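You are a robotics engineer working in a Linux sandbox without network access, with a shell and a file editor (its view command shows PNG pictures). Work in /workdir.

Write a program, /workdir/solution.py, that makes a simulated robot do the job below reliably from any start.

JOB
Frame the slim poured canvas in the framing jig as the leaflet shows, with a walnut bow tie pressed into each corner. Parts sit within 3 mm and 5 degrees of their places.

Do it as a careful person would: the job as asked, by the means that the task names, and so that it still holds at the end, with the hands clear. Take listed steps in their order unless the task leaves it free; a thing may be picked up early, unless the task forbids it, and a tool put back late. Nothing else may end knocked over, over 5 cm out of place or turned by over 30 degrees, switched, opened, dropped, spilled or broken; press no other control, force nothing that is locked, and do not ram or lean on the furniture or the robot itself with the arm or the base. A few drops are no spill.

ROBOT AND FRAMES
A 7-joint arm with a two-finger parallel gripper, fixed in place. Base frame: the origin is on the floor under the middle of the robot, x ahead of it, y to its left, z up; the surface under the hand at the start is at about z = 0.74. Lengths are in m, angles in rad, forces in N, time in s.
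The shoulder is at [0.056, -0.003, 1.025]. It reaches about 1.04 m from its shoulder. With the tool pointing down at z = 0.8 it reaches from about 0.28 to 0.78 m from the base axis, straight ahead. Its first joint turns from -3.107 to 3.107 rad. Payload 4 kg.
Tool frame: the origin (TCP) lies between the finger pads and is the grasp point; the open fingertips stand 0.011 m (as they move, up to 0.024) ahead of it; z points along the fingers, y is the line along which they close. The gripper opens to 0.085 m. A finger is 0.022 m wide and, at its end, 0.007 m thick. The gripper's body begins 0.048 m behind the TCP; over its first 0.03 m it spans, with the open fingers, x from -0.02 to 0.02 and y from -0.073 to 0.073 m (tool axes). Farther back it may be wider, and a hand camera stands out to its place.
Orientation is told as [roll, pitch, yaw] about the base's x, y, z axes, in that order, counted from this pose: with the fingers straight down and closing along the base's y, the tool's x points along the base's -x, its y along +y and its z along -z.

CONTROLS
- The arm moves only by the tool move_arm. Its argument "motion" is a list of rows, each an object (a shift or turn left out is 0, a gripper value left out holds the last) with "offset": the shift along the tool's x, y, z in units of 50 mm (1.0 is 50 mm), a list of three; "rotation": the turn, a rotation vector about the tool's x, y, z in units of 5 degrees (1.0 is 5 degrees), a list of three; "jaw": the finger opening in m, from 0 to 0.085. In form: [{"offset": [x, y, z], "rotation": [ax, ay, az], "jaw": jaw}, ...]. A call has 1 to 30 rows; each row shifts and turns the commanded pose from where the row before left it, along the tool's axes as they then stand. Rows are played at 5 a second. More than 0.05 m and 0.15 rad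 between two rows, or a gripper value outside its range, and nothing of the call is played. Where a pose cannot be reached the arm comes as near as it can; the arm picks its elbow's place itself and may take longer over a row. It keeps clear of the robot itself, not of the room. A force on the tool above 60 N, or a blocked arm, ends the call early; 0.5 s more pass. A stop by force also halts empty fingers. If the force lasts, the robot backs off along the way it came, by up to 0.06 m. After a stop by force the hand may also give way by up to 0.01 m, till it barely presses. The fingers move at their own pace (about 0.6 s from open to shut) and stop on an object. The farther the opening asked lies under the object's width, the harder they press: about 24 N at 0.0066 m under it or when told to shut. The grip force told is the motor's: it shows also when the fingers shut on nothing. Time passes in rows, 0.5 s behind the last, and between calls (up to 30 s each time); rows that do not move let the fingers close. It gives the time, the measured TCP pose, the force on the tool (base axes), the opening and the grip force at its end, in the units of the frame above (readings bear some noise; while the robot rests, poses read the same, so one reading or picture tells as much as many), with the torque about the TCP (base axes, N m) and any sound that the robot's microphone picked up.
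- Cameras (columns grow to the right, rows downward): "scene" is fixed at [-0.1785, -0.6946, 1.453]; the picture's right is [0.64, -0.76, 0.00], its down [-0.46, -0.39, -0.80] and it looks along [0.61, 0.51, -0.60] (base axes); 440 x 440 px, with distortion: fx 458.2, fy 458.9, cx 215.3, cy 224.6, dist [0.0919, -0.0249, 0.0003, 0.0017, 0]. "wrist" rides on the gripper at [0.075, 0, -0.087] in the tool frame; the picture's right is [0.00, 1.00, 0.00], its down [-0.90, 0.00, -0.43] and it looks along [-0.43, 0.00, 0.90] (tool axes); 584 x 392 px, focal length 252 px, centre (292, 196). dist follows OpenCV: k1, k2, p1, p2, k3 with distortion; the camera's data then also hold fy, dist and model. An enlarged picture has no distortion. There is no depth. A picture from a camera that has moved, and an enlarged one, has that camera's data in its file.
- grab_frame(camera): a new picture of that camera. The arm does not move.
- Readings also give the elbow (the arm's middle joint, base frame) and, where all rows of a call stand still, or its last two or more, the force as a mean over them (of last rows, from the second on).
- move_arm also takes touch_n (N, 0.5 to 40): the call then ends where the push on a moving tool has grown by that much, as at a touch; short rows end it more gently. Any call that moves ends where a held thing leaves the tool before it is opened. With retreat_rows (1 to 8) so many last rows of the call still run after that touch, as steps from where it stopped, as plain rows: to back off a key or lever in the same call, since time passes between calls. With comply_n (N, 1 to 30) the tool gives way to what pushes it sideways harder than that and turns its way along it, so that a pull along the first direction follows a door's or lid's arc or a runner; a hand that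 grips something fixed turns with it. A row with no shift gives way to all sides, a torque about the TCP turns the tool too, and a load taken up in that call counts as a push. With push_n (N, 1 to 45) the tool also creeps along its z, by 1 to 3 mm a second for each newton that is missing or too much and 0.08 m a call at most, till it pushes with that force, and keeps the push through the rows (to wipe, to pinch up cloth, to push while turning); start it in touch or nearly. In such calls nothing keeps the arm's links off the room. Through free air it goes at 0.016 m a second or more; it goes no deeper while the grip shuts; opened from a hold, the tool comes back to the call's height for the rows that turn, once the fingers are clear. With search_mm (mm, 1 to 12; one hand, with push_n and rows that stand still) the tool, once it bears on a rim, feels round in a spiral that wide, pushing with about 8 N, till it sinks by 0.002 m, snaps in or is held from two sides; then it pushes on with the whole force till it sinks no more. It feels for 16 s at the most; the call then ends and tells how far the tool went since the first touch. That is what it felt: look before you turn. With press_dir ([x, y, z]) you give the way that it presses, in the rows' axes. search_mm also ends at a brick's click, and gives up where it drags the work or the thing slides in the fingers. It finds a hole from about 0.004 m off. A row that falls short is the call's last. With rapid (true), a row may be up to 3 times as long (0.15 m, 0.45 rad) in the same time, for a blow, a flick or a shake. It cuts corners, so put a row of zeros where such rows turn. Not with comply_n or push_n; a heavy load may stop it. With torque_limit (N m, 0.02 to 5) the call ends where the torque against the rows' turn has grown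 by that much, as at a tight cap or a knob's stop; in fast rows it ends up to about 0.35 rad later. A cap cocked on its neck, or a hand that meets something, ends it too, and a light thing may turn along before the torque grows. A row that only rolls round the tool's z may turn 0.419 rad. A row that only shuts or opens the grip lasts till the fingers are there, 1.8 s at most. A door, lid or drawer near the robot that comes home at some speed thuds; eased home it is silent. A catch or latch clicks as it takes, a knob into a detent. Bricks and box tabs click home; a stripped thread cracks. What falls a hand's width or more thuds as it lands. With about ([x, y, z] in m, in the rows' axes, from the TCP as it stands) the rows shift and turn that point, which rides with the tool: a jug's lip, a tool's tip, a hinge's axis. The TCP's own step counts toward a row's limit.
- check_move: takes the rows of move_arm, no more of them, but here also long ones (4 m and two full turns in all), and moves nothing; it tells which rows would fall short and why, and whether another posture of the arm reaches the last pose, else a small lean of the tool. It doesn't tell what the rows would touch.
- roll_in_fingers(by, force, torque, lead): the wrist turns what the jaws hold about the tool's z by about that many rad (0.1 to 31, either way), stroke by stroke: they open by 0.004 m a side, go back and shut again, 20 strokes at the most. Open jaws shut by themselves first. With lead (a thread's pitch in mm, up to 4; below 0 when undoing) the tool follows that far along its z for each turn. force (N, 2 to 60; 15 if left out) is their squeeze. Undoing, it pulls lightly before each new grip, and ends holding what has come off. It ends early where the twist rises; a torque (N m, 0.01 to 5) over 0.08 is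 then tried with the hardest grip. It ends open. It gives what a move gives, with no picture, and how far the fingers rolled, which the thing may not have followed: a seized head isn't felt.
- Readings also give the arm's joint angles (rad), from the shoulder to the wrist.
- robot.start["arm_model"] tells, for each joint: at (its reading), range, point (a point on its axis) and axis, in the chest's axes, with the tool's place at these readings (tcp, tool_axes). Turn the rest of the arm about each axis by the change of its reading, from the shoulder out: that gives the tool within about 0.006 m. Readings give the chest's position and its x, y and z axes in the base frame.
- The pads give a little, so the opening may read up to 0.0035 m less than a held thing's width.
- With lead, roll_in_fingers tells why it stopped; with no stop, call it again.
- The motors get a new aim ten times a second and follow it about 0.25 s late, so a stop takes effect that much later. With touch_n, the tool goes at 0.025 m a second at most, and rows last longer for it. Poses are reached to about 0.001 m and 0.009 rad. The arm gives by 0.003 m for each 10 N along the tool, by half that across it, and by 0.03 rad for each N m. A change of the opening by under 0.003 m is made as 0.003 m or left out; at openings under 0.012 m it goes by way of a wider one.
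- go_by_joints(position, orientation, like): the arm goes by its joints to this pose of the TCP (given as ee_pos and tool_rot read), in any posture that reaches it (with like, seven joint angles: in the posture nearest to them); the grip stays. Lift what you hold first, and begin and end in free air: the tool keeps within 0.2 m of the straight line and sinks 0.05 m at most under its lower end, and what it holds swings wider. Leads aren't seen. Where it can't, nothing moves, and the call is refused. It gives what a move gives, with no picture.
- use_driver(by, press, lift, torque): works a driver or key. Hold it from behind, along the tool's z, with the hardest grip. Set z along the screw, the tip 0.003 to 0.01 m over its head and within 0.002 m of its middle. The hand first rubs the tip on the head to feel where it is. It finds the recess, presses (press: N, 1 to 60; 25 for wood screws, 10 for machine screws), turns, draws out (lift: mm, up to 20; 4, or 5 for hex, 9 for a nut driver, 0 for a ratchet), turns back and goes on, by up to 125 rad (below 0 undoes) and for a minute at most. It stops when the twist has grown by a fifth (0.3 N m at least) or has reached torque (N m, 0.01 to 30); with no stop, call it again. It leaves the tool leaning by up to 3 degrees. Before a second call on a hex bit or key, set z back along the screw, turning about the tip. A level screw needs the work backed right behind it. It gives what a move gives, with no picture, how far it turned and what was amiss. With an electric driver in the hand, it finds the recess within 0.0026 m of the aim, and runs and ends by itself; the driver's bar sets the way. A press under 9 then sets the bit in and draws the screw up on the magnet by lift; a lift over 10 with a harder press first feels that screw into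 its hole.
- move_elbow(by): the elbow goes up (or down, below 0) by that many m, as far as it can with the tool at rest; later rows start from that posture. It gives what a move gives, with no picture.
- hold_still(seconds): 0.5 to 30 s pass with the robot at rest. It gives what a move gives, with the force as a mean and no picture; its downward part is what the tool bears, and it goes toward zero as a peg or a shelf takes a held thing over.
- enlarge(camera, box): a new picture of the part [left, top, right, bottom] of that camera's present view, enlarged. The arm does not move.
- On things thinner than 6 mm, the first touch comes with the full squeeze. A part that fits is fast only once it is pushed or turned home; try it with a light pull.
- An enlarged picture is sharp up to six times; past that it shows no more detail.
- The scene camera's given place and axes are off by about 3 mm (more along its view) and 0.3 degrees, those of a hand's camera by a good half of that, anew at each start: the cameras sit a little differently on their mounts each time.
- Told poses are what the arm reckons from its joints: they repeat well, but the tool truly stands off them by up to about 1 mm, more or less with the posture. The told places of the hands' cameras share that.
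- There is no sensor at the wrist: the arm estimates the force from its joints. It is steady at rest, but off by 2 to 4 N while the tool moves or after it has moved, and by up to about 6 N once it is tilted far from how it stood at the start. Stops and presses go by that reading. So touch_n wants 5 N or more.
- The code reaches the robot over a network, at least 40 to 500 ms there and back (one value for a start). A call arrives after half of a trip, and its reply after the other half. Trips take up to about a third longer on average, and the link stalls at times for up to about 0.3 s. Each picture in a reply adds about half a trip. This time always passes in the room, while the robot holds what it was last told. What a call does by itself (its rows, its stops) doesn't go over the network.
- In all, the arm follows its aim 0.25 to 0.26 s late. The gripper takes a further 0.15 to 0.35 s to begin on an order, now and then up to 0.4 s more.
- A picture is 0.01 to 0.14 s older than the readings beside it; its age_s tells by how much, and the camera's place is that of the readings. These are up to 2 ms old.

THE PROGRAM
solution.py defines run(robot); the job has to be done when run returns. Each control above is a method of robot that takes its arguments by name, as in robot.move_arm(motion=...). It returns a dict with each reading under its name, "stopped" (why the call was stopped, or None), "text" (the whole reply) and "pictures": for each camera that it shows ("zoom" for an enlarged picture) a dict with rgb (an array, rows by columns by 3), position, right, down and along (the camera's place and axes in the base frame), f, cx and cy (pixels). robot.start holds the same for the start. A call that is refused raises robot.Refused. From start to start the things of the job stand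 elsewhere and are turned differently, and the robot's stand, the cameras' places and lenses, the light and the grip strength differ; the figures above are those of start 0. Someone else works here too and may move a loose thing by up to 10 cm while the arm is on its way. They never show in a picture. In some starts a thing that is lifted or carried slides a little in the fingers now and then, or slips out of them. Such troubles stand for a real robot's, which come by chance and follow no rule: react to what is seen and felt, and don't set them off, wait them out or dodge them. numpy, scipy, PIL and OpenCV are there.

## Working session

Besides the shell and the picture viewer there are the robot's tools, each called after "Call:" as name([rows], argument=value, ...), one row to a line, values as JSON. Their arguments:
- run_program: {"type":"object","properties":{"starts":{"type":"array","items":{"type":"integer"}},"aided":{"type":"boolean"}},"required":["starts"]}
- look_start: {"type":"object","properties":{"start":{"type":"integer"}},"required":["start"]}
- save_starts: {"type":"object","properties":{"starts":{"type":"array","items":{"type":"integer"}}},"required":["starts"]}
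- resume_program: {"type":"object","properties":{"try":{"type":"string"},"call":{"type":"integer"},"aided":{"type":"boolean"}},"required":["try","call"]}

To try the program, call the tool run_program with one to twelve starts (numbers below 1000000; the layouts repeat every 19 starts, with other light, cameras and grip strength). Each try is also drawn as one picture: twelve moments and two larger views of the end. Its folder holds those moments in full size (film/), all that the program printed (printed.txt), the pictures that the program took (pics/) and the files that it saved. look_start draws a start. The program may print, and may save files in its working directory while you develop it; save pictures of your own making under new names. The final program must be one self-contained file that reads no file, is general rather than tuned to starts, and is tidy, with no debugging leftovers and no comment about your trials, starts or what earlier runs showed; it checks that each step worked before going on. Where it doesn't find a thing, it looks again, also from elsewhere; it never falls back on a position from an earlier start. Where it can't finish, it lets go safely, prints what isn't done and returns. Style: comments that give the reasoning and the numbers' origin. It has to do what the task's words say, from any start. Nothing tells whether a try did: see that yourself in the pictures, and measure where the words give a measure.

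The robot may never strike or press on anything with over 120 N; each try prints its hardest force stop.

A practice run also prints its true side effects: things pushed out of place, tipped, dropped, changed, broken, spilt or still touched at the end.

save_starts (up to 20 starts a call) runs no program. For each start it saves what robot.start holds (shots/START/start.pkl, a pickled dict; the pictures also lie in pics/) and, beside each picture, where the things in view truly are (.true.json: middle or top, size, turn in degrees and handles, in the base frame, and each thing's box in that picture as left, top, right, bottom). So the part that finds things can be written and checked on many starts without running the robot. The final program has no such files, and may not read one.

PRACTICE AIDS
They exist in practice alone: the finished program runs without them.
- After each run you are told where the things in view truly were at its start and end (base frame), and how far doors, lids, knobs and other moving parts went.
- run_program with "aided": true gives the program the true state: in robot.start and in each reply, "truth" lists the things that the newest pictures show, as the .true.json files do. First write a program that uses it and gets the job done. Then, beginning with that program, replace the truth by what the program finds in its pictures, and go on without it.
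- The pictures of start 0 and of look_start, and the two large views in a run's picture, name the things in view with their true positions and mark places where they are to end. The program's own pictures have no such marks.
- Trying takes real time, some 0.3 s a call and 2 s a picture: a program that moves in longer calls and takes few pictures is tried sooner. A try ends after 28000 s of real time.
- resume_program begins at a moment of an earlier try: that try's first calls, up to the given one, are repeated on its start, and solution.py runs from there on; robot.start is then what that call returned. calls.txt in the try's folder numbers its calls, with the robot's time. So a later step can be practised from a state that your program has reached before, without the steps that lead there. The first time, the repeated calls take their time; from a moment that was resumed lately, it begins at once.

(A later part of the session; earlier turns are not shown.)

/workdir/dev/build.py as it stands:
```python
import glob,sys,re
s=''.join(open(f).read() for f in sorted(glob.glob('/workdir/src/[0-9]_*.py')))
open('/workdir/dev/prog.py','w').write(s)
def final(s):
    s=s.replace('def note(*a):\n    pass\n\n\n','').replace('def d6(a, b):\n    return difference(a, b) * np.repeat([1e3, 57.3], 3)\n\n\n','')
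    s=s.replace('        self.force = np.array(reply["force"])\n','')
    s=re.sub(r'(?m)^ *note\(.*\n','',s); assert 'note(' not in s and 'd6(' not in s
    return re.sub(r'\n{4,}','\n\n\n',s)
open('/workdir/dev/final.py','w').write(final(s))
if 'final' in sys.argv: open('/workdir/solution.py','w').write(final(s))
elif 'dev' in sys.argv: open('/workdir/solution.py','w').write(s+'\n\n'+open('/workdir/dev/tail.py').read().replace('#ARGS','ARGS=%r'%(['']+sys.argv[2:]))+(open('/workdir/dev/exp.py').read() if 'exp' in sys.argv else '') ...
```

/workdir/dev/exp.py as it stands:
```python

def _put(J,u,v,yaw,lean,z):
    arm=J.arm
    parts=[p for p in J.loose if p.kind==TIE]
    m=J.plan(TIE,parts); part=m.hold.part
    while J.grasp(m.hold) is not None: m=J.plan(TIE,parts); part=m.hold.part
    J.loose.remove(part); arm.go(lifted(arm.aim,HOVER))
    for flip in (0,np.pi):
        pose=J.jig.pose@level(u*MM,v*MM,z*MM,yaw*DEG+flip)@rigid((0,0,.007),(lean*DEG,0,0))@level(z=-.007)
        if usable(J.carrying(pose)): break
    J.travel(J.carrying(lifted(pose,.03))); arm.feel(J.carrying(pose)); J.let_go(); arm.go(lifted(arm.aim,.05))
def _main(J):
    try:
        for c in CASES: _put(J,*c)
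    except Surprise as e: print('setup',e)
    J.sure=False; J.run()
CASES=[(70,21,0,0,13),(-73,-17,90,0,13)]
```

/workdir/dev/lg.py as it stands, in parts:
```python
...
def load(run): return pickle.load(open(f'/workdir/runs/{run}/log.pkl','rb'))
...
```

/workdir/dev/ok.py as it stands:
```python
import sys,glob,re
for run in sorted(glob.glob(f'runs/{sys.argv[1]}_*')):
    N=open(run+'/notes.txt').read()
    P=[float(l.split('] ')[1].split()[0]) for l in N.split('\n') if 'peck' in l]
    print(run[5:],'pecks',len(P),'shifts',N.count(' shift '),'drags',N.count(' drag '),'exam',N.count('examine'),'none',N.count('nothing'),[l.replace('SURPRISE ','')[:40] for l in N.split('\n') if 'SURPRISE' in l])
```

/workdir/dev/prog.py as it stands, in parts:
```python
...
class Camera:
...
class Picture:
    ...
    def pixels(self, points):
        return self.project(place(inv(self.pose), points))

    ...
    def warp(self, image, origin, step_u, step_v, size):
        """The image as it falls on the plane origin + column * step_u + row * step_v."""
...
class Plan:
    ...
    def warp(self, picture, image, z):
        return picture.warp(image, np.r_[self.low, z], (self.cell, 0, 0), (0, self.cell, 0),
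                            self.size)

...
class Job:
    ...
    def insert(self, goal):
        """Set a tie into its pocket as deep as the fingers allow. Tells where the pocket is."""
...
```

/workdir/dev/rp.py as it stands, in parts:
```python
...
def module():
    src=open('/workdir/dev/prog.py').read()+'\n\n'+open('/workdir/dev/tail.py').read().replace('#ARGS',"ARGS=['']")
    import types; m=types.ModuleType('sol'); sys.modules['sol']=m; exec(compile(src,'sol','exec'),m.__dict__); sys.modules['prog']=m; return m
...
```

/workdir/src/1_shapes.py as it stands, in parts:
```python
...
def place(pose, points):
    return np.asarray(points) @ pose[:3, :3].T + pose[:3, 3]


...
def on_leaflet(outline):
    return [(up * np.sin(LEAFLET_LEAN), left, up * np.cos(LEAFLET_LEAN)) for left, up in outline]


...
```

Call:
run_program(starts=[210,211,212,213,214,215,216,217,218,219,220,221])

```text
start 210: the program ran to its end; ended at 419 s after 271 calls; force stops 0; side effects: none; picture: runs/033_start210/film.png
truly, at the start (base frame, m): long frame bar middle [0.389, 0.461, 0.749], turned -96.0 degrees; short frame bar middle [0.362, 0.051, 0.749], turned -8.0 degrees; long frame bar middle [0.516, 0.491, 0.749], turned -84.0 degrees; short frame bar middle [0.539, -0.081, 0.749], turned 90.0 degrees; walnut bow tie middle [0.762, -0.2, 0.747], turned 113.0 degrees; walnut bow tie middle [0.69, -0.017, 0.747], turned -171.0 degrees; walnut bow tie middle [0.585, -0.185, 0.747], turned -50.0 degrees; walnut bow tie middle [0.321, -0.109, 0.747], turned -13.0 degrees; slim poured canvas middle [0.632, 0.452, 0.75], turned 60.0 degrees
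truly, at the end (base frame, m): long frame bar middle [0.505, 0.17, 0.761], turned -90.0 degrees; short frame bar middle [0.545, 0.076, 0.761], turned 0.0 degrees; long frame bar middle [0.585, 0.169, 0.761], turned 90.0 degrees; short frame bar middle [0.545, 0.263, 0.761], turned 180.0 degrees; walnut bow tie middle [0.499, 0.269, 0.765], turned 44.0 degrees; walnut bow tie middle [0.592, 0.268, 0.765], turned 135.0 degrees; walnut bow tie middle [0.499, 0.071, 0.765], turned -45.0 degrees; walnut bow tie middle [0.591, 0.07, 0.765], turned -135.0 degrees; slim poured canvas middle [0.545, 0.17, 0.768], turned -90.0 degrees; frame leaflet middle [0.844, 0.083, 0.873], turned -91.0 degrees
The canvas is framed.
calls 271 cpu 26 surprises 0

start 211: the program ran to its end; ended at 361 s after 263 calls; force stops 0; side effects: none; picture: runs/033_start211/film.png
truly, at the start (base frame, m): long frame bar middle [0.351, 0.425, 0.749], turned 131.0 degrees; short frame bar middle [0.335, 0.162, 0.749], turned -101.0 degrees; long frame bar middle [0.565, 0.532, 0.749], turned 89.0 degrees; short frame bar middle [0.547, -0.18, 0.749], turned -81.0 degrees; walnut bow tie middle [0.465, -0.168, 0.747], turned 81.0 degrees; walnut bow tie middle [0.435, -0.26, 0.747], turned 151.0 degrees; walnut bow tie middle [0.68, -0.273, 0.747], turned -134.0 degrees; walnut bow tie middle [0.685, -0.097, 0.747], turned -87.0 degrees; slim poured canvas middle [0.737, 0.467, 0.75], turned 152.0 degrees
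truly, at the end (base frame, m): long frame bar middle [0.505, 0.169, 0.761], turned -90.0 degrees; short frame bar middle [0.545, 0.076, 0.761], turned 0.0 degrees; long frame bar middle [0.585, 0.169, 0.761], turned 90.0 degrees; short frame bar middle [0.545, 0.263, 0.761], turned 180.0 degrees; walnut bow tie middle [0.591, 0.07, 0.765], turned 45.0 degrees; walnut bow tie middle [0.591, 0.268, 0.765], turned -45.0 degrees; walnut bow tie middle [0.499, 0.07, 0.765], turned -45.0 degrees; walnut bow tie middle [0.499, 0.269, 0.765], turned -135.0 degrees; slim poured canvas middle [0.545, 0.17, 0.768], turned -90.0 degrees; frame leaflet middle [0.851, 0.14, 0.873], turned -83.0 degrees
The canvas is framed.
calls 263 cpu 23 surprises 0

start 212: the program ran to its end; ended at 394 s after 288 calls; force stops 0; side effects: none; picture: runs/033_start212/film.png
truly, at the start (base frame, m): long frame bar middle [0.378, 0.082, 0.749], turned 178.0 degrees; short frame bar middle [0.412, -0.274, 0.749], turned -36.0 degrees; long frame bar middle [0.555, 0.159, 0.749], turned -91.0 degrees; short frame bar middle [0.419, -0.442, 0.749], turned -104.0 degrees; walnut bow tie middle [0.62, -0.671, 0.747], turned -102.0 degrees; walnut bow tie middle [0.565, -0.359, 0.747], turned -133.0 degrees; walnut bow tie middle [0.673, -0.162, 0.747], turned 120.0 degrees; walnut bow tie middle [0.601, -0.41, 0.747], turned 66.0 degrees; slim poured canvas middle [0.68, 0.086, 0.75], turned 89.0 degrees
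truly, at the end (base frame, m): long frame bar middle [0.585, -0.18, 0.761], turned 90.0 degrees; short frame bar middle [0.545, -0.273, 0.761], turned 0.0 degrees; long frame bar middle [0.504, -0.18, 0.761], turned -90.0 degrees; short frame bar middle [0.545, -0.087, 0.761], turned 180.0 degrees; walnut bow tie middle [0.498, -0.279, 0.765], turned -45.0 degrees; walnut bow tie middle [0.499, -0.081, 0.765], turned -136.0 degrees; walnut bow tie middle [0.591, -0.279, 0.765], turned -137.0 degrees; walnut bow tie middle [0.591, -0.081, 0.765], turned 136.0 degrees; slim poured canvas middle [0.544, -0.179, 0.768], turned -90.0 degrees; frame leaflet middle [0.845, -0.243, 0.873], turned -81.0 degrees
The canvas is framed.
calls 288 cpu 25 surprises 0

start 213: the program ran to its end; ended at 481 s after 324 calls; force stops 0; side effects: none; picture: runs/033_start213/film.png
truly, at the start (base frame, m): long frame bar middle [0.371, 0.21, 0.749], turned -129.0 degrees; short frame bar middle [0.452, 0.002, 0.749], turned -100.0 degrees; long frame bar middle [0.522, 0.247, 0.749], turned -87.0 degrees; short frame bar middle [0.616, -0.278, 0.749], turned -135.0 degrees; walnut bow tie middle [0.444, -0.344, 0.747], turned -58.0 degrees; walnut bow tie middle [0.728, -0.413, 0.747], turned 133.0 degrees; walnut bow tie middle [0.336, -0.113, 0.747], turned 104.0 degrees; walnut bow tie middle [0.626, -0.377, 0.747], turned 144.0 degrees; slim poured canvas middle [0.81, 0.254, 0.75], turned 1.0 degrees; frame leaflet middle [0.854, -0.107, 0.873], turned -84.0 degrees
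truly, at the end (base frame, m): long frame bar middle [0.635, -0.03, 0.761], turned 90.0 degrees; short frame bar middle [0.595, 0.063, 0.761], turned 180.0 degrees; long frame bar middle [0.555, -0.03, 0.761], turned -90.0 degrees; short frame bar middle [0.595, -0.124, 0.761], turned 0.0 degrees; walnut bow tie middle [0.549, 0.069, 0.765], turned -135.0 degrees; walnut bow tie middle [0.549, -0.129, 0.765], turned 135.0 degrees; walnut bow tie middle [0.641, -0.129, 0.765], turned 46.0 degrees; walnut bow tie middle [0.641, 0.07, 0.765], turned 136.0 degrees; slim poured canvas middle [0.594, -0.029, 0.768], turned -90.0 degrees; frame leaflet middle [0.854, -0.107, 0.873], turned -84.0 degrees
The canvas is framed.
On the way: a part has slipped from the fingers
calls 324 cpu 30 surprises 1

start 214: the program ran to its end; ended at 503 s after 324 calls; force stops 0; side effects: none; picture: runs/033_start214/film.png
truly, at the start (base frame, m): long frame bar middle [0.388, 0.038, 0.749], turned -49.0 degrees; short frame bar middle [0.445, -0.378, 0.749], turned 143.0 degrees; long frame bar middle [0.636, 0.192, 0.749], turned -101.0 degrees; short frame bar middle [0.407, -0.195, 0.749], turned 135.0 degrees; walnut bow tie middle [0.581, -0.487, 0.747], turned -141.0 degrees; walnut bow tie middle [0.707, -0.339, 0.747], turned 141.0 degrees; walnut bow tie middle [0.534, -0.468, 0.747], turned 18.0 degrees; walnut bow tie middle [0.793, -0.471, 0.747], turned 81.0 degrees; slim poured canvas middle [0.849, 0.198, 0.75], turned -64.0 degrees; comb tine middle [0.616, -0.626, 0.773], turned -90.0 degrees
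truly, at the end (base frame, m): long frame bar middle [0.635, -0.13, 0.761], turned 90.0 degrees; short frame bar middle [0.596, -0.037, 0.761], turned 180.0 degrees; long frame bar middle [0.555, -0.131, 0.761], turned -90.0 degrees; short frame bar middle [0.595, -0.223, 0.761], turned 0.0 degrees; walnut bow tie middle [0.549, -0.031, 0.765], turned -136.0 degrees; walnut bow tie middle [0.642, -0.031, 0.765], turned -45.0 degrees; walnut bow tie middle [0.641, -0.229, 0.765], turned 43.0 degrees; walnut bow tie middle [0.549, -0.23, 0.765], turned 134.0 degrees; slim poured canvas middle [0.594, -0.13, 0.768], turned -90.0 degrees; frame leaflet middle [0.882, -0.149, 0.873], turned -93.0 degrees
The canvas is framed.
On the way: a part has slipped from the fingers
calls 324 cpu 29 surprises 1

start 215: the program ran to its end; ended at 395 s after 271 calls; force stops 0; side effects: none; picture: runs/033_start215/film.png
truly, at the start (base frame, m): long frame bar middle [0.351, 0.014, 0.749], turned 50.0 degrees; short frame bar middle [0.361, -0.309, 0.749], turned 74.0 degrees; long frame bar middle [0.584, 0.016, 0.749], turned -5.0 degrees; short frame bar middle [0.685, -0.46, 0.749], turned -88.0 degrees; walnut bow tie middle [0.616, -0.401, 0.747], turned -93.0 degrees; walnut bow tie middle [0.587, -0.592, 0.747], turned 0.0 degrees; walnut bow tie middle [0.542, -0.507, 0.747], turned -38.0 degrees; walnut bow tie middle [0.403, -0.509, 0.747], turned 135.0 degrees; slim poured canvas middle [0.561, 0.126, 0.75], turned -154.0 degrees
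truly, at the end (base frame, m): long frame bar middle [0.585, -0.18, 0.761], turned 90.0 degrees; short frame bar middle [0.545, -0.087, 0.761], turned 180.0 degrees; long frame bar middle [0.505, -0.18, 0.761], turned -90.0 degrees; short frame bar middle [0.545, -0.273, 0.761], turned 0.0 degrees; walnut bow tie middle [0.591, -0.279, 0.765], turned 45.0 degrees; walnut bow tie middle [0.499, -0.279, 0.765], turned 135.0 degrees; walnut bow tie middle [0.591, -0.08, 0.765], turned 135.0 degrees; walnut bow tie middle [0.499, -0.081, 0.765], turned 45.0 degrees; slim poured canvas middle [0.544, -0.181, 0.768], turned -90.0 degrees; frame leaflet middle [0.85, -0.176, 0.873], turned -95.0 degrees
The canvas is framed.
calls 271 cpu 23 surprises 0

start 216: the program ran to its end; ended at 406 s after 256 calls; force stops 0; side effects: none; picture: runs/033_start216/film.png
truly, at the start (base frame, m): long frame bar middle [0.377, 0.164, 0.749], turned 147.0 degrees; short frame bar middle [0.322, -0.062, 0.749], turned 75.0 degrees; long frame bar middle [0.582, 0.247, 0.749], turned -91.0 degrees; short frame bar middle [0.5, -0.326, 0.749], turned 32.0 degrees; walnut bow tie middle [0.607, -0.396, 0.747], turned -130.0 degrees; walnut bow tie middle [0.415, -0.158, 0.747], turned -173.0 degrees; walnut bow tie middle [0.617, -0.332, 0.747], turned 31.0 degrees; walnut bow tie middle [0.673, -0.078, 0.747], turned -35.0 degrees; slim poured canvas middle [0.74, 0.221, 0.75], turned 116.0 degrees; frame leaflet middle [0.819, -0.147, 0.873], turned -90.0 degrees
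truly, at the end (base frame, m): long frame bar middle [0.505, -0.08, 0.761], turned -90.0 degrees; short frame bar middle [0.545, -0.174, 0.761], turned 0.0 degrees; long frame bar middle [0.585, -0.081, 0.761], turned 90.0 degrees; short frame bar middle [0.545, 0.013, 0.761], turned 180.0 degrees; walnut bow tie middle [0.591, -0.18, 0.765], turned -135.0 degrees; walnut bow tie middle [0.499, 0.019, 0.765], turned -135.0 degrees; walnut bow tie middle [0.591, 0.018, 0.765], turned -44.0 degrees; walnut bow tie middle [0.499, -0.18, 0.765], turned -45.0 degrees; slim poured canvas middle [0.545, -0.079, 0.768], turned -90.0 degrees; frame leaflet middle [0.819, -0.147, 0.873], turned -90.0 degrees
The canvas is framed.
calls 256 cpu 23 surprises 0

start 217: the program ran to its end; ended at 903 s after 566 calls; force stops 0; side effects: none; picture: runs/033_start217/film.png
truly, at the start (base frame, m): long frame bar middle [0.38, 0.109, 0.749], turned -112.0 degrees; short frame bar middle [0.363, -0.18, 0.749], turned 51.0 degrees; long frame bar middle [0.597, 0.216, 0.749], turned -102.0 degrees; short frame bar middle [0.406, -0.537, 0.749], turned -96.0 degrees; walnut bow tie middle [0.566, -0.385, 0.747], turned 102.0 degrees; walnut bow tie middle [0.732, -0.431, 0.747], turned -174.0 degrees; walnut bow tie middle [0.537, -0.308, 0.747], turned -1.0 degrees; walnut bow tie middle [0.62, -0.428, 0.747], turned -15.0 degrees; slim poured canvas middle [0.741, 0.217, 0.75], turned -70.0 degrees; comb tine middle [0.566, -0.576, 0.773], turned -90.0 degrees; comb tine middle [0.565, -0.616, 0.773], turned -90.0 degrees; tine holder middle [0.565, -0.615, 0.754], turned -92.0 degrees; comb tine middle [0.563, -0.656, 0.773], turned -90.0 degrees
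truly, at the end (base frame, m): long frame bar middle [0.505, -0.08, 0.761], turned -90.0 degrees; short frame bar middle [0.545, -0.173, 0.761], turned 0.0 degrees; long frame bar middle [0.585, -0.08, 0.761], turned 90.0 degrees; short frame bar middle [0.545, 0.013, 0.761], turned -180.0 degrees; walnut bow tie middle [0.499, 0.019, 0.765], turned -135.0 degrees; walnut bow tie middle [0.499, -0.179, 0.765], turned -45.0 degrees; walnut bow tie middle [0.591, 0.019, 0.765], turned -45.0 degrees; walnut bow tie middle [0.591, -0.179, 0.765], turned -135.0 degrees; slim poured canvas middle [0.545, -0.08, 0.768], turned -90.0 degrees; frame leaflet middle [0.82, -0.142, 0.873], turned -84.0 degrees
The canvas is framed.
On the way: a part has slipped from the fingers
calls 566 cpu 95 surprises 5

start 218: the program ran to its end; ended at 367 s after 256 calls; force stops 0; side effects: none; picture: runs/033_start218/film.png
truly, at the start (base frame, m): long frame bar middle [0.381, 0.184, 0.749], turned 97.0 degrees; short frame bar middle [0.754, -0.449, 0.749], turned 101.0 degrees; long frame bar middle [0.567, 0.266, 0.749], turned 61.0 degrees; short frame bar middle [0.487, -0.274, 0.749], turned -134.0 degrees; walnut bow tie middle [0.414, -0.045, 0.747], turned -96.0 degrees; walnut bow tie middle [0.73, -0.211, 0.747], turned 2.0 degrees; walnut bow tie middle [0.373, -0.051, 0.747], turned 168.0 degrees; walnut bow tie middle [0.582, -0.427, 0.747], turned -79.0 degrees; slim poured canvas middle [0.768, 0.23, 0.75], turned -15.0 degrees; frame leaflet middle [0.896, -0.053, 0.873], turned -86.0 degrees
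truly, at the end (base frame, m): long frame bar middle [0.555, -0.03, 0.761], turned -90.0 degrees; short frame bar middle [0.594, -0.123, 0.761], turned 0.0 degrees; long frame bar middle [0.635, -0.03, 0.761], turned 90.0 degrees; short frame bar middle [0.595, 0.063, 0.761], turned 180.0 degrees; walnut bow tie middle [0.64, 0.069, 0.765], turned -45.0 degrees; walnut bow tie middle [0.548, 0.069, 0.765], turned 45.0 degrees; walnut bow tie middle [0.549, -0.129, 0.765], turned -46.0 degrees; walnut bow tie middle [0.64, -0.129, 0.765], turned -135.0 degrees; slim poured canvas middle [0.595, -0.029, 0.768], turned -90.0 degrees; frame leaflet middle [0.896, -0.053, 0.873], turned -86.0 degrees
The canvas is framed.
calls 256 cpu 22 surprises 0

start 219: the program ran to its end; ended at 418 s after 272 calls; force stops 0; side effects: none; picture: runs/033_start219/film.png
truly, at the start (base frame, m): long frame bar middle [0.371, 0.034, 0.749], turned -68.0 degrees; short frame bar middle [0.48, -0.046, 0.749], turned 89.0 degrees; long frame bar middle [0.538, 0.253, 0.749], turned -73.0 degrees; short frame bar middle [0.351, -0.22, 0.749], turned 169.0 degrees; walnut bow tie middle [0.563, -0.327, 0.747], turned -98.0 degrees; walnut bow tie middle [0.711, -0.404, 0.747], turned 97.0 degrees; walnut bow tie middle [0.546, -0.376, 0.747], turned 169.0 degrees; walnut bow tie middle [0.407, -0.592, 0.747], turned 16.0 degrees; slim poured canvas middle [0.789, 0.235, 0.75], turned -5.0 degrees
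truly, at the end (base frame, m): long frame bar middle [0.635, -0.131, 0.761], turned 90.0 degrees; short frame bar middle [0.595, -0.224, 0.761], turned 0.0 degrees; long frame bar middle [0.555, -0.131, 0.761], turned -90.0 degrees; short frame bar middle [0.595, -0.037, 0.761], turned 180.0 degrees; walnut bow tie middle [0.549, -0.031, 0.765], turned -133.0 degrees; walnut bow tie middle [0.549, -0.23, 0.765], turned 135.0 degrees; walnut bow tie middle [0.641, -0.23, 0.765], turned -136.0 degrees; walnut bow tie middle [0.641, -0.032, 0.765], turned 135.0 degrees; slim poured canvas middle [0.594, -0.13, 0.768], turned -90.0 degrees; frame leaflet middle [0.816, -0.081, 0.873], turned -92.0 degrees
The canvas is framed.
calls 272 cpu 25 surprises 0

start 220: the program ran to its end; ended at 372 s after 257 calls; force stops 0; side effects: none; picture: runs/033_start220/film.png
truly, at the start (base frame, m): long frame bar middle [0.491, 0.166, 0.749], turned -95.0 degrees; short frame bar middle [0.675, -0.257, 0.749], turned 175.0 degrees; long frame bar middle [0.66, 0.221, 0.749], turned -101.0 degrees; short frame bar middle [0.726, -0.506, 0.749], turned -95.0 degrees; walnut bow tie middle [0.539, -0.266, 0.747], turned 20.0 degrees; walnut bow tie middle [0.356, -0.461, 0.747], turned -81.0 degrees; walnut bow tie middle [0.585, -0.483, 0.747], turned 34.0 degrees; walnut bow tie middle [0.508, -0.405, 0.747], turned -22.0 degrees; slim poured canvas middle [0.814, 0.247, 0.75], turned 27.0 degrees; frame leaflet middle [0.883, -0.101, 0.873], turned -84.0 degrees
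truly, at the end (base frame, m): long frame bar middle [0.635, -0.08, 0.761], turned 90.0 degrees; short frame bar middle [0.595, 0.013, 0.761], turned -180.0 degrees; long frame bar middle [0.555, -0.081, 0.761], turned -90.0 degrees; short frame bar middle [0.595, -0.173, 0.761], turned 0.0 degrees; walnut bow tie middle [0.641, 0.019, 0.765], turned -45.0 degrees; walnut bow tie middle [0.549, 0.018, 0.765], turned -134.0 degrees; walnut bow tie middle [0.549, -0.18, 0.765], turned 135.0 degrees; walnut bow tie middle [0.641, -0.179, 0.765], turned 46.0 degrees; slim poured canvas middle [0.595, -0.08, 0.768], turned -90.0 degrees; frame leaflet middle [0.883, -0.101, 0.873], turned -84.0 degrees
The canvas is framed.
calls 257 cpu 22 surprises 0

start 221: the program ran to its end; ended at 424 s after 257 calls; force stops 0; side effects: none; picture: runs/033_start221/film.png
truly, at the start (base frame, m): long frame bar middle [0.402, 0.262, 0.749], turned 128.0 degrees; short frame bar middle [0.46, -0.325, 0.749], turned -107.0 degrees; long frame bar middle [0.547, 0.228, 0.749], turned -96.0 degrees; short frame bar middle [0.273, -0.239, 0.749], turned 99.0 degrees; walnut bow tie middle [0.643, -0.296, 0.747], turned -179.0 degrees; walnut bow tie middle [0.68, -0.149, 0.747], turned -36.0 degrees; walnut bow tie middle [0.688, -0.194, 0.747], turned -127.0 degrees; walnut bow tie middle [0.546, -0.296, 0.747], turned -102.0 degrees; slim poured canvas middle [0.736, 0.32, 0.75], turned -3.0 degrees
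truly, at the end (base frame, m): long frame bar middle [0.585, -0.08, 0.761], turned 90.0 degrees; short frame bar middle [0.545, 0.013, 0.761], turned 180.0 degrees; long frame bar middle [0.505, -0.08, 0.761], turned -90.0 degrees; short frame bar middle [0.545, -0.173, 0.761], turned 0.0 degrees; walnut bow tie middle [0.499, -0.179, 0.765], turned -45.0 degrees; walnut bow tie middle [0.591, 0.019, 0.765], turned 135.0 degrees; walnut bow tie middle [0.499, 0.019, 0.765], turned -135.0 degrees; walnut bow tie middle [0.591, -0.179, 0.765], turned -135.0 degrees; slim poured canvas middle [0.545, -0.08, 0.768], turned -90.0 degrees; frame leaflet middle [0.829, -0.012, 0.873], turned -86.0 degrees
The canvas is framed.
calls 257 cpu 24 surprises 0
```

View /workdir/runs/033_start217/film.png

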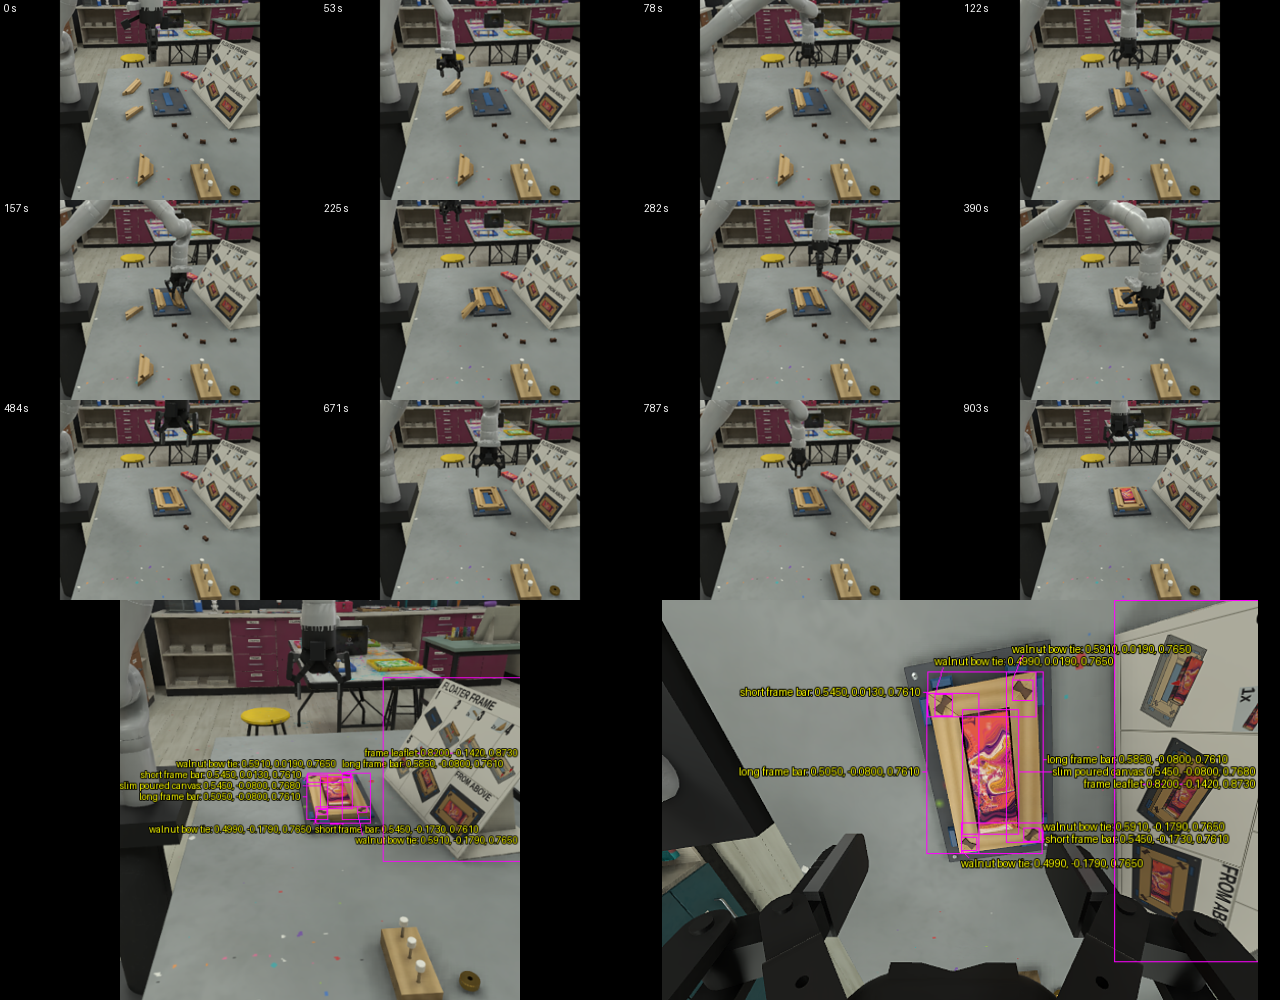

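```bash
cd /workdir; python dev/ok.py 033; grep "MOVE\|SURP\|examine" runs/033_start217/notes.txt | cut -c1-160
```

```text
033_start210 pecks 5 shifts 0 drags 0 exam 0 none 0 []
033_start211 pecks 5 shifts 0 drags 0 exam 0 none 0 []
033_start212 pecks 4 shifts 2 drags 0 exam 0 none 0 []
033_start213 pecks 4 shifts 1 drags 0 exam 0 none 0 ['174 a part has slipped from the fingers']
033_start214 pecks 4 shifts 1 drags 0 exam 0 none 0 ['264 a part has slipped from the fingers']
033_start215 pecks 7 shifts 0 drags 0 exam 0 none 0 []
033_start216 pecks 4 shifts 1 drags 0 exam 0 none 0 []
033_start217 pecks 5 shifts 0 drags 0 exam 6 none 0 ['51 a part has slipped from the fingers', '127 a part has slipped from the fingers', '259 a part has slipped from the fingers', '307 a part has slipped from the fingers', '404 a part has slipped from the fingers']
033_start218 pecks 8 shifts 0 drags 0 exam 0 none 0 []
033_start219 pecks 8 shifts 0 drags 0 exam 0 none 0 []
033_start220 pecks 4 shifts 0 drags 0 exam 0 none 0 []
033_start221 pecks 4 shifts 2 drags 0 exam 0 none 0 []
27 MOVE long bar 1 [379.16 110.00 749.00] -> [498.47 -79.97] skew 0.00 lean 0.00 cost 0.00
44 MOVE long bar 0 [595.98 216.06 749.00] -> [590.47 -80.18] skew 0.00 lean 0.00 cost 0.00
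51 SURPRISE a part has slipped from the fingers
79 MOVE long bar 0 [600.04 213.91 749.00] -> [590.47 -80.18] skew 0.00 lean 0.00 cost 0.00
99 MOVE short bar 0 [404.55 -537.33 749.00] -> [544.70 18.92] skew 0.00 lean 0.00 cost 0.00
119 MOVE short bar 1 [362.61 -179.46 749.00] -> [544.25 -179.08] skew 0.00 lean 0.00 cost 0.00
127 SURPRISE a part has slipped from the fingers
161 examine short bar [440.31 -180.26 761.00] [436.74 -180.25 760.35] [0.28 -0.28 0.92] 47.09
161 MOVE short bar None [436.74 -180.25 760.35] -> [374.89 -203.64] skew 0.00 lean 20.60 cost 2.21
178 MOVE short bar 1 [371.01 -199.07 749.00] -> [544.25 -179.08] skew 0.00 lean 0.00 cost 0.00
196 MOVE bow tie 2 [618.36 -427.96 747.00] -> [590.25 -179.18] skew 0.00 lean 0.00 cost 0.00
223 MOVE bow tie 0 [535.99 -308.07 747.00] -> [590.70 18.82] skew 0.00 lean 0.00 cost 0.00
247 MOVE bow tie 1 [564.98 -385.57 747.00] -> [498.70 19.03] skew 0.00 lean 0.00 cost 0.00
259 SURPRISE a part has slipped from the fingers
287 MOVE bow tie 1 [581.94 -327.63 747.00] -> [498.70 19.03] skew 0.00 lean 0.00 cost 0.00
299 examine bow tie [581.94 -327.63 747.00] [581.05 -328.58 746.00] [-0.00 1.00 0.00] 109.41
299 MOVE bow tie None [730.92 -430.87 747.00] -> [581.97 -395.69] skew 0.00 lean 30.00 cost 1.60
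307 SURPRISE a part has slipped from the fingers
335 MOVE bow tie 1 [578.25 -329.33 747.00] -> [498.70 19.03] skew 0.00 lean 0.00 cost 0.00
347 examine bow tie [578.25 -329.33 747.00] [581.13 -328.58 746.00] [0.00 1.00 0.00] 109.29
347 MOVE bow tie 1 [632.34 -409.59 747.00] -> [498.70 19.03] skew 0.00 lean 0.00 cost 0.00
359 examine bow tie [632.34 -409.59 747.00] [635.25 -408.56 746.00] [0.00 1.00 -0.00] 112.71
359 MOVE bow tie None [581.13 -328.58 746.00] -> [575.46 -276.63] skew 0.00 lean 0.00 cost 0.00
370 MOVE bow tie None [635.25 -408.56 746.00] -> [594.02 -379.27] skew 0.00 lean 0.00 cost 0.00
381 MOVE bow tie None [582.07 -274.32 746.00] -> [592.33 -317.85] skew 0.00 lean 30.00 cost 2.93
392 MOVE bow tie 1 [594.04 -317.25 747.00] -> [498.70 19.03] skew 0.00 lean 0.00 cost 0.00
404 SURPRISE a part has slipped from the fingers
438 examine bow tie [562.97 -36.08 768.00] [564.33 -35.43 764.00] [0.12 0.99 -0.01] -3.79
438 MOVE bow tie None [564.33 -35.43 764.00] -> [563.74 107.11] skew 0.00 lean 8.22 cost 2.84
455 MOVE bow tie 1 [596.93 -373.92 747.00] -> [498.70 19.03] skew 0.00 lean 0.00 cost 0.00
467 examine bow tie [596.93 -373.92 747.00] [597.71 -374.14 746.00] [0.00 1.00 0.00] 142.61
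467 MOVE bow tie None [563.29 100.13 746.00] -> [525.98 115.18] skew 0.00 lean 38.00 cost 2.89
478 MOVE bow tie 1 [525.86 113.37 747.00] -> [498.70 19.03] skew 0.00 lean 0.00 cost 0.00
503 MOVE bow tie None [597.71 -374.14 746.00] -> [578.19 -400.63] skew 0.00 lean 46.00 cost 2.65
514 MOVE bow tie 3 [579.29 -399.19 747.00] -> [498.25 -178.97] skew 0.00 lean 0.00 cost 0.00
542 MOVE canvas 0 [740.66 216.19 750.00] -> [544.47 -80.08] skew 0.00 lean 0.00 cost 0.00
```

```bash
cd /workdir && cat > dev/t_leaf.py <<'E'
import sys,glob; sys.path.insert(0,'dev')
import rp,lg,numpy as np,pickle,cv2
P=rp.module(); globals().update({k:v for k,v in vars(P).items() if not k.startswith('_')})
tiles=[]
for s in range(203,222):
    run=glob.glob(f'runs/03[13]_start{s}')[0][5:]; D=lg.load(run); S=pickle.load(open(f'runs/{run}/snaps.pkl','rb')); sn=S[27] if 27 in S else S[sorted(S)[1]]
    foot=sn['leaflet'][1]; cell=.0007
    u,v=np.array(on_leaflet([(-cell,0),(0,-cell)]))@foot[:3,:3].T; o=place(foot,on_leaflet([(.11,.135)])[0]); size=(450,170)
    best=None
    for n,(name,k,r) in enumerate(D['log'],1):
        if name=='grab_frame':
            p=dict(r['pictures']['wrist']); p['rgb']=cv2.imdecode(p['rgb'],1); p=Picture(p,Camera(*sn['camera']),.085)
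            c=p.warp(p.clear,o,u,v,size).mean(); px=p.pixels(np.array([o,o+450*u,o+450*u+170*v,o+170*v])); sc=c**6*cv2.contourArea(px.astype('f4'))
            if best is None or sc>best[0]: best=sc,p
    p=best[1]; im=np.dstack([p.warp(p.rgb[...,i],o,u,v,size) for i in range(3)]).astype('u1').copy(); cv2.putText(im,str(s%19),(3,15),0,.5,(255,255,0),1); tiles.append(im)
tiles+=[tiles[0]*0]*2
cv2.imwrite('m1.png',np.vstack([np.hstack(tiles[i:i+3]) for i in range(0,21,3)])[...,::-1])
E
python dev/t_leaf.py
```

```text
(no output)
```

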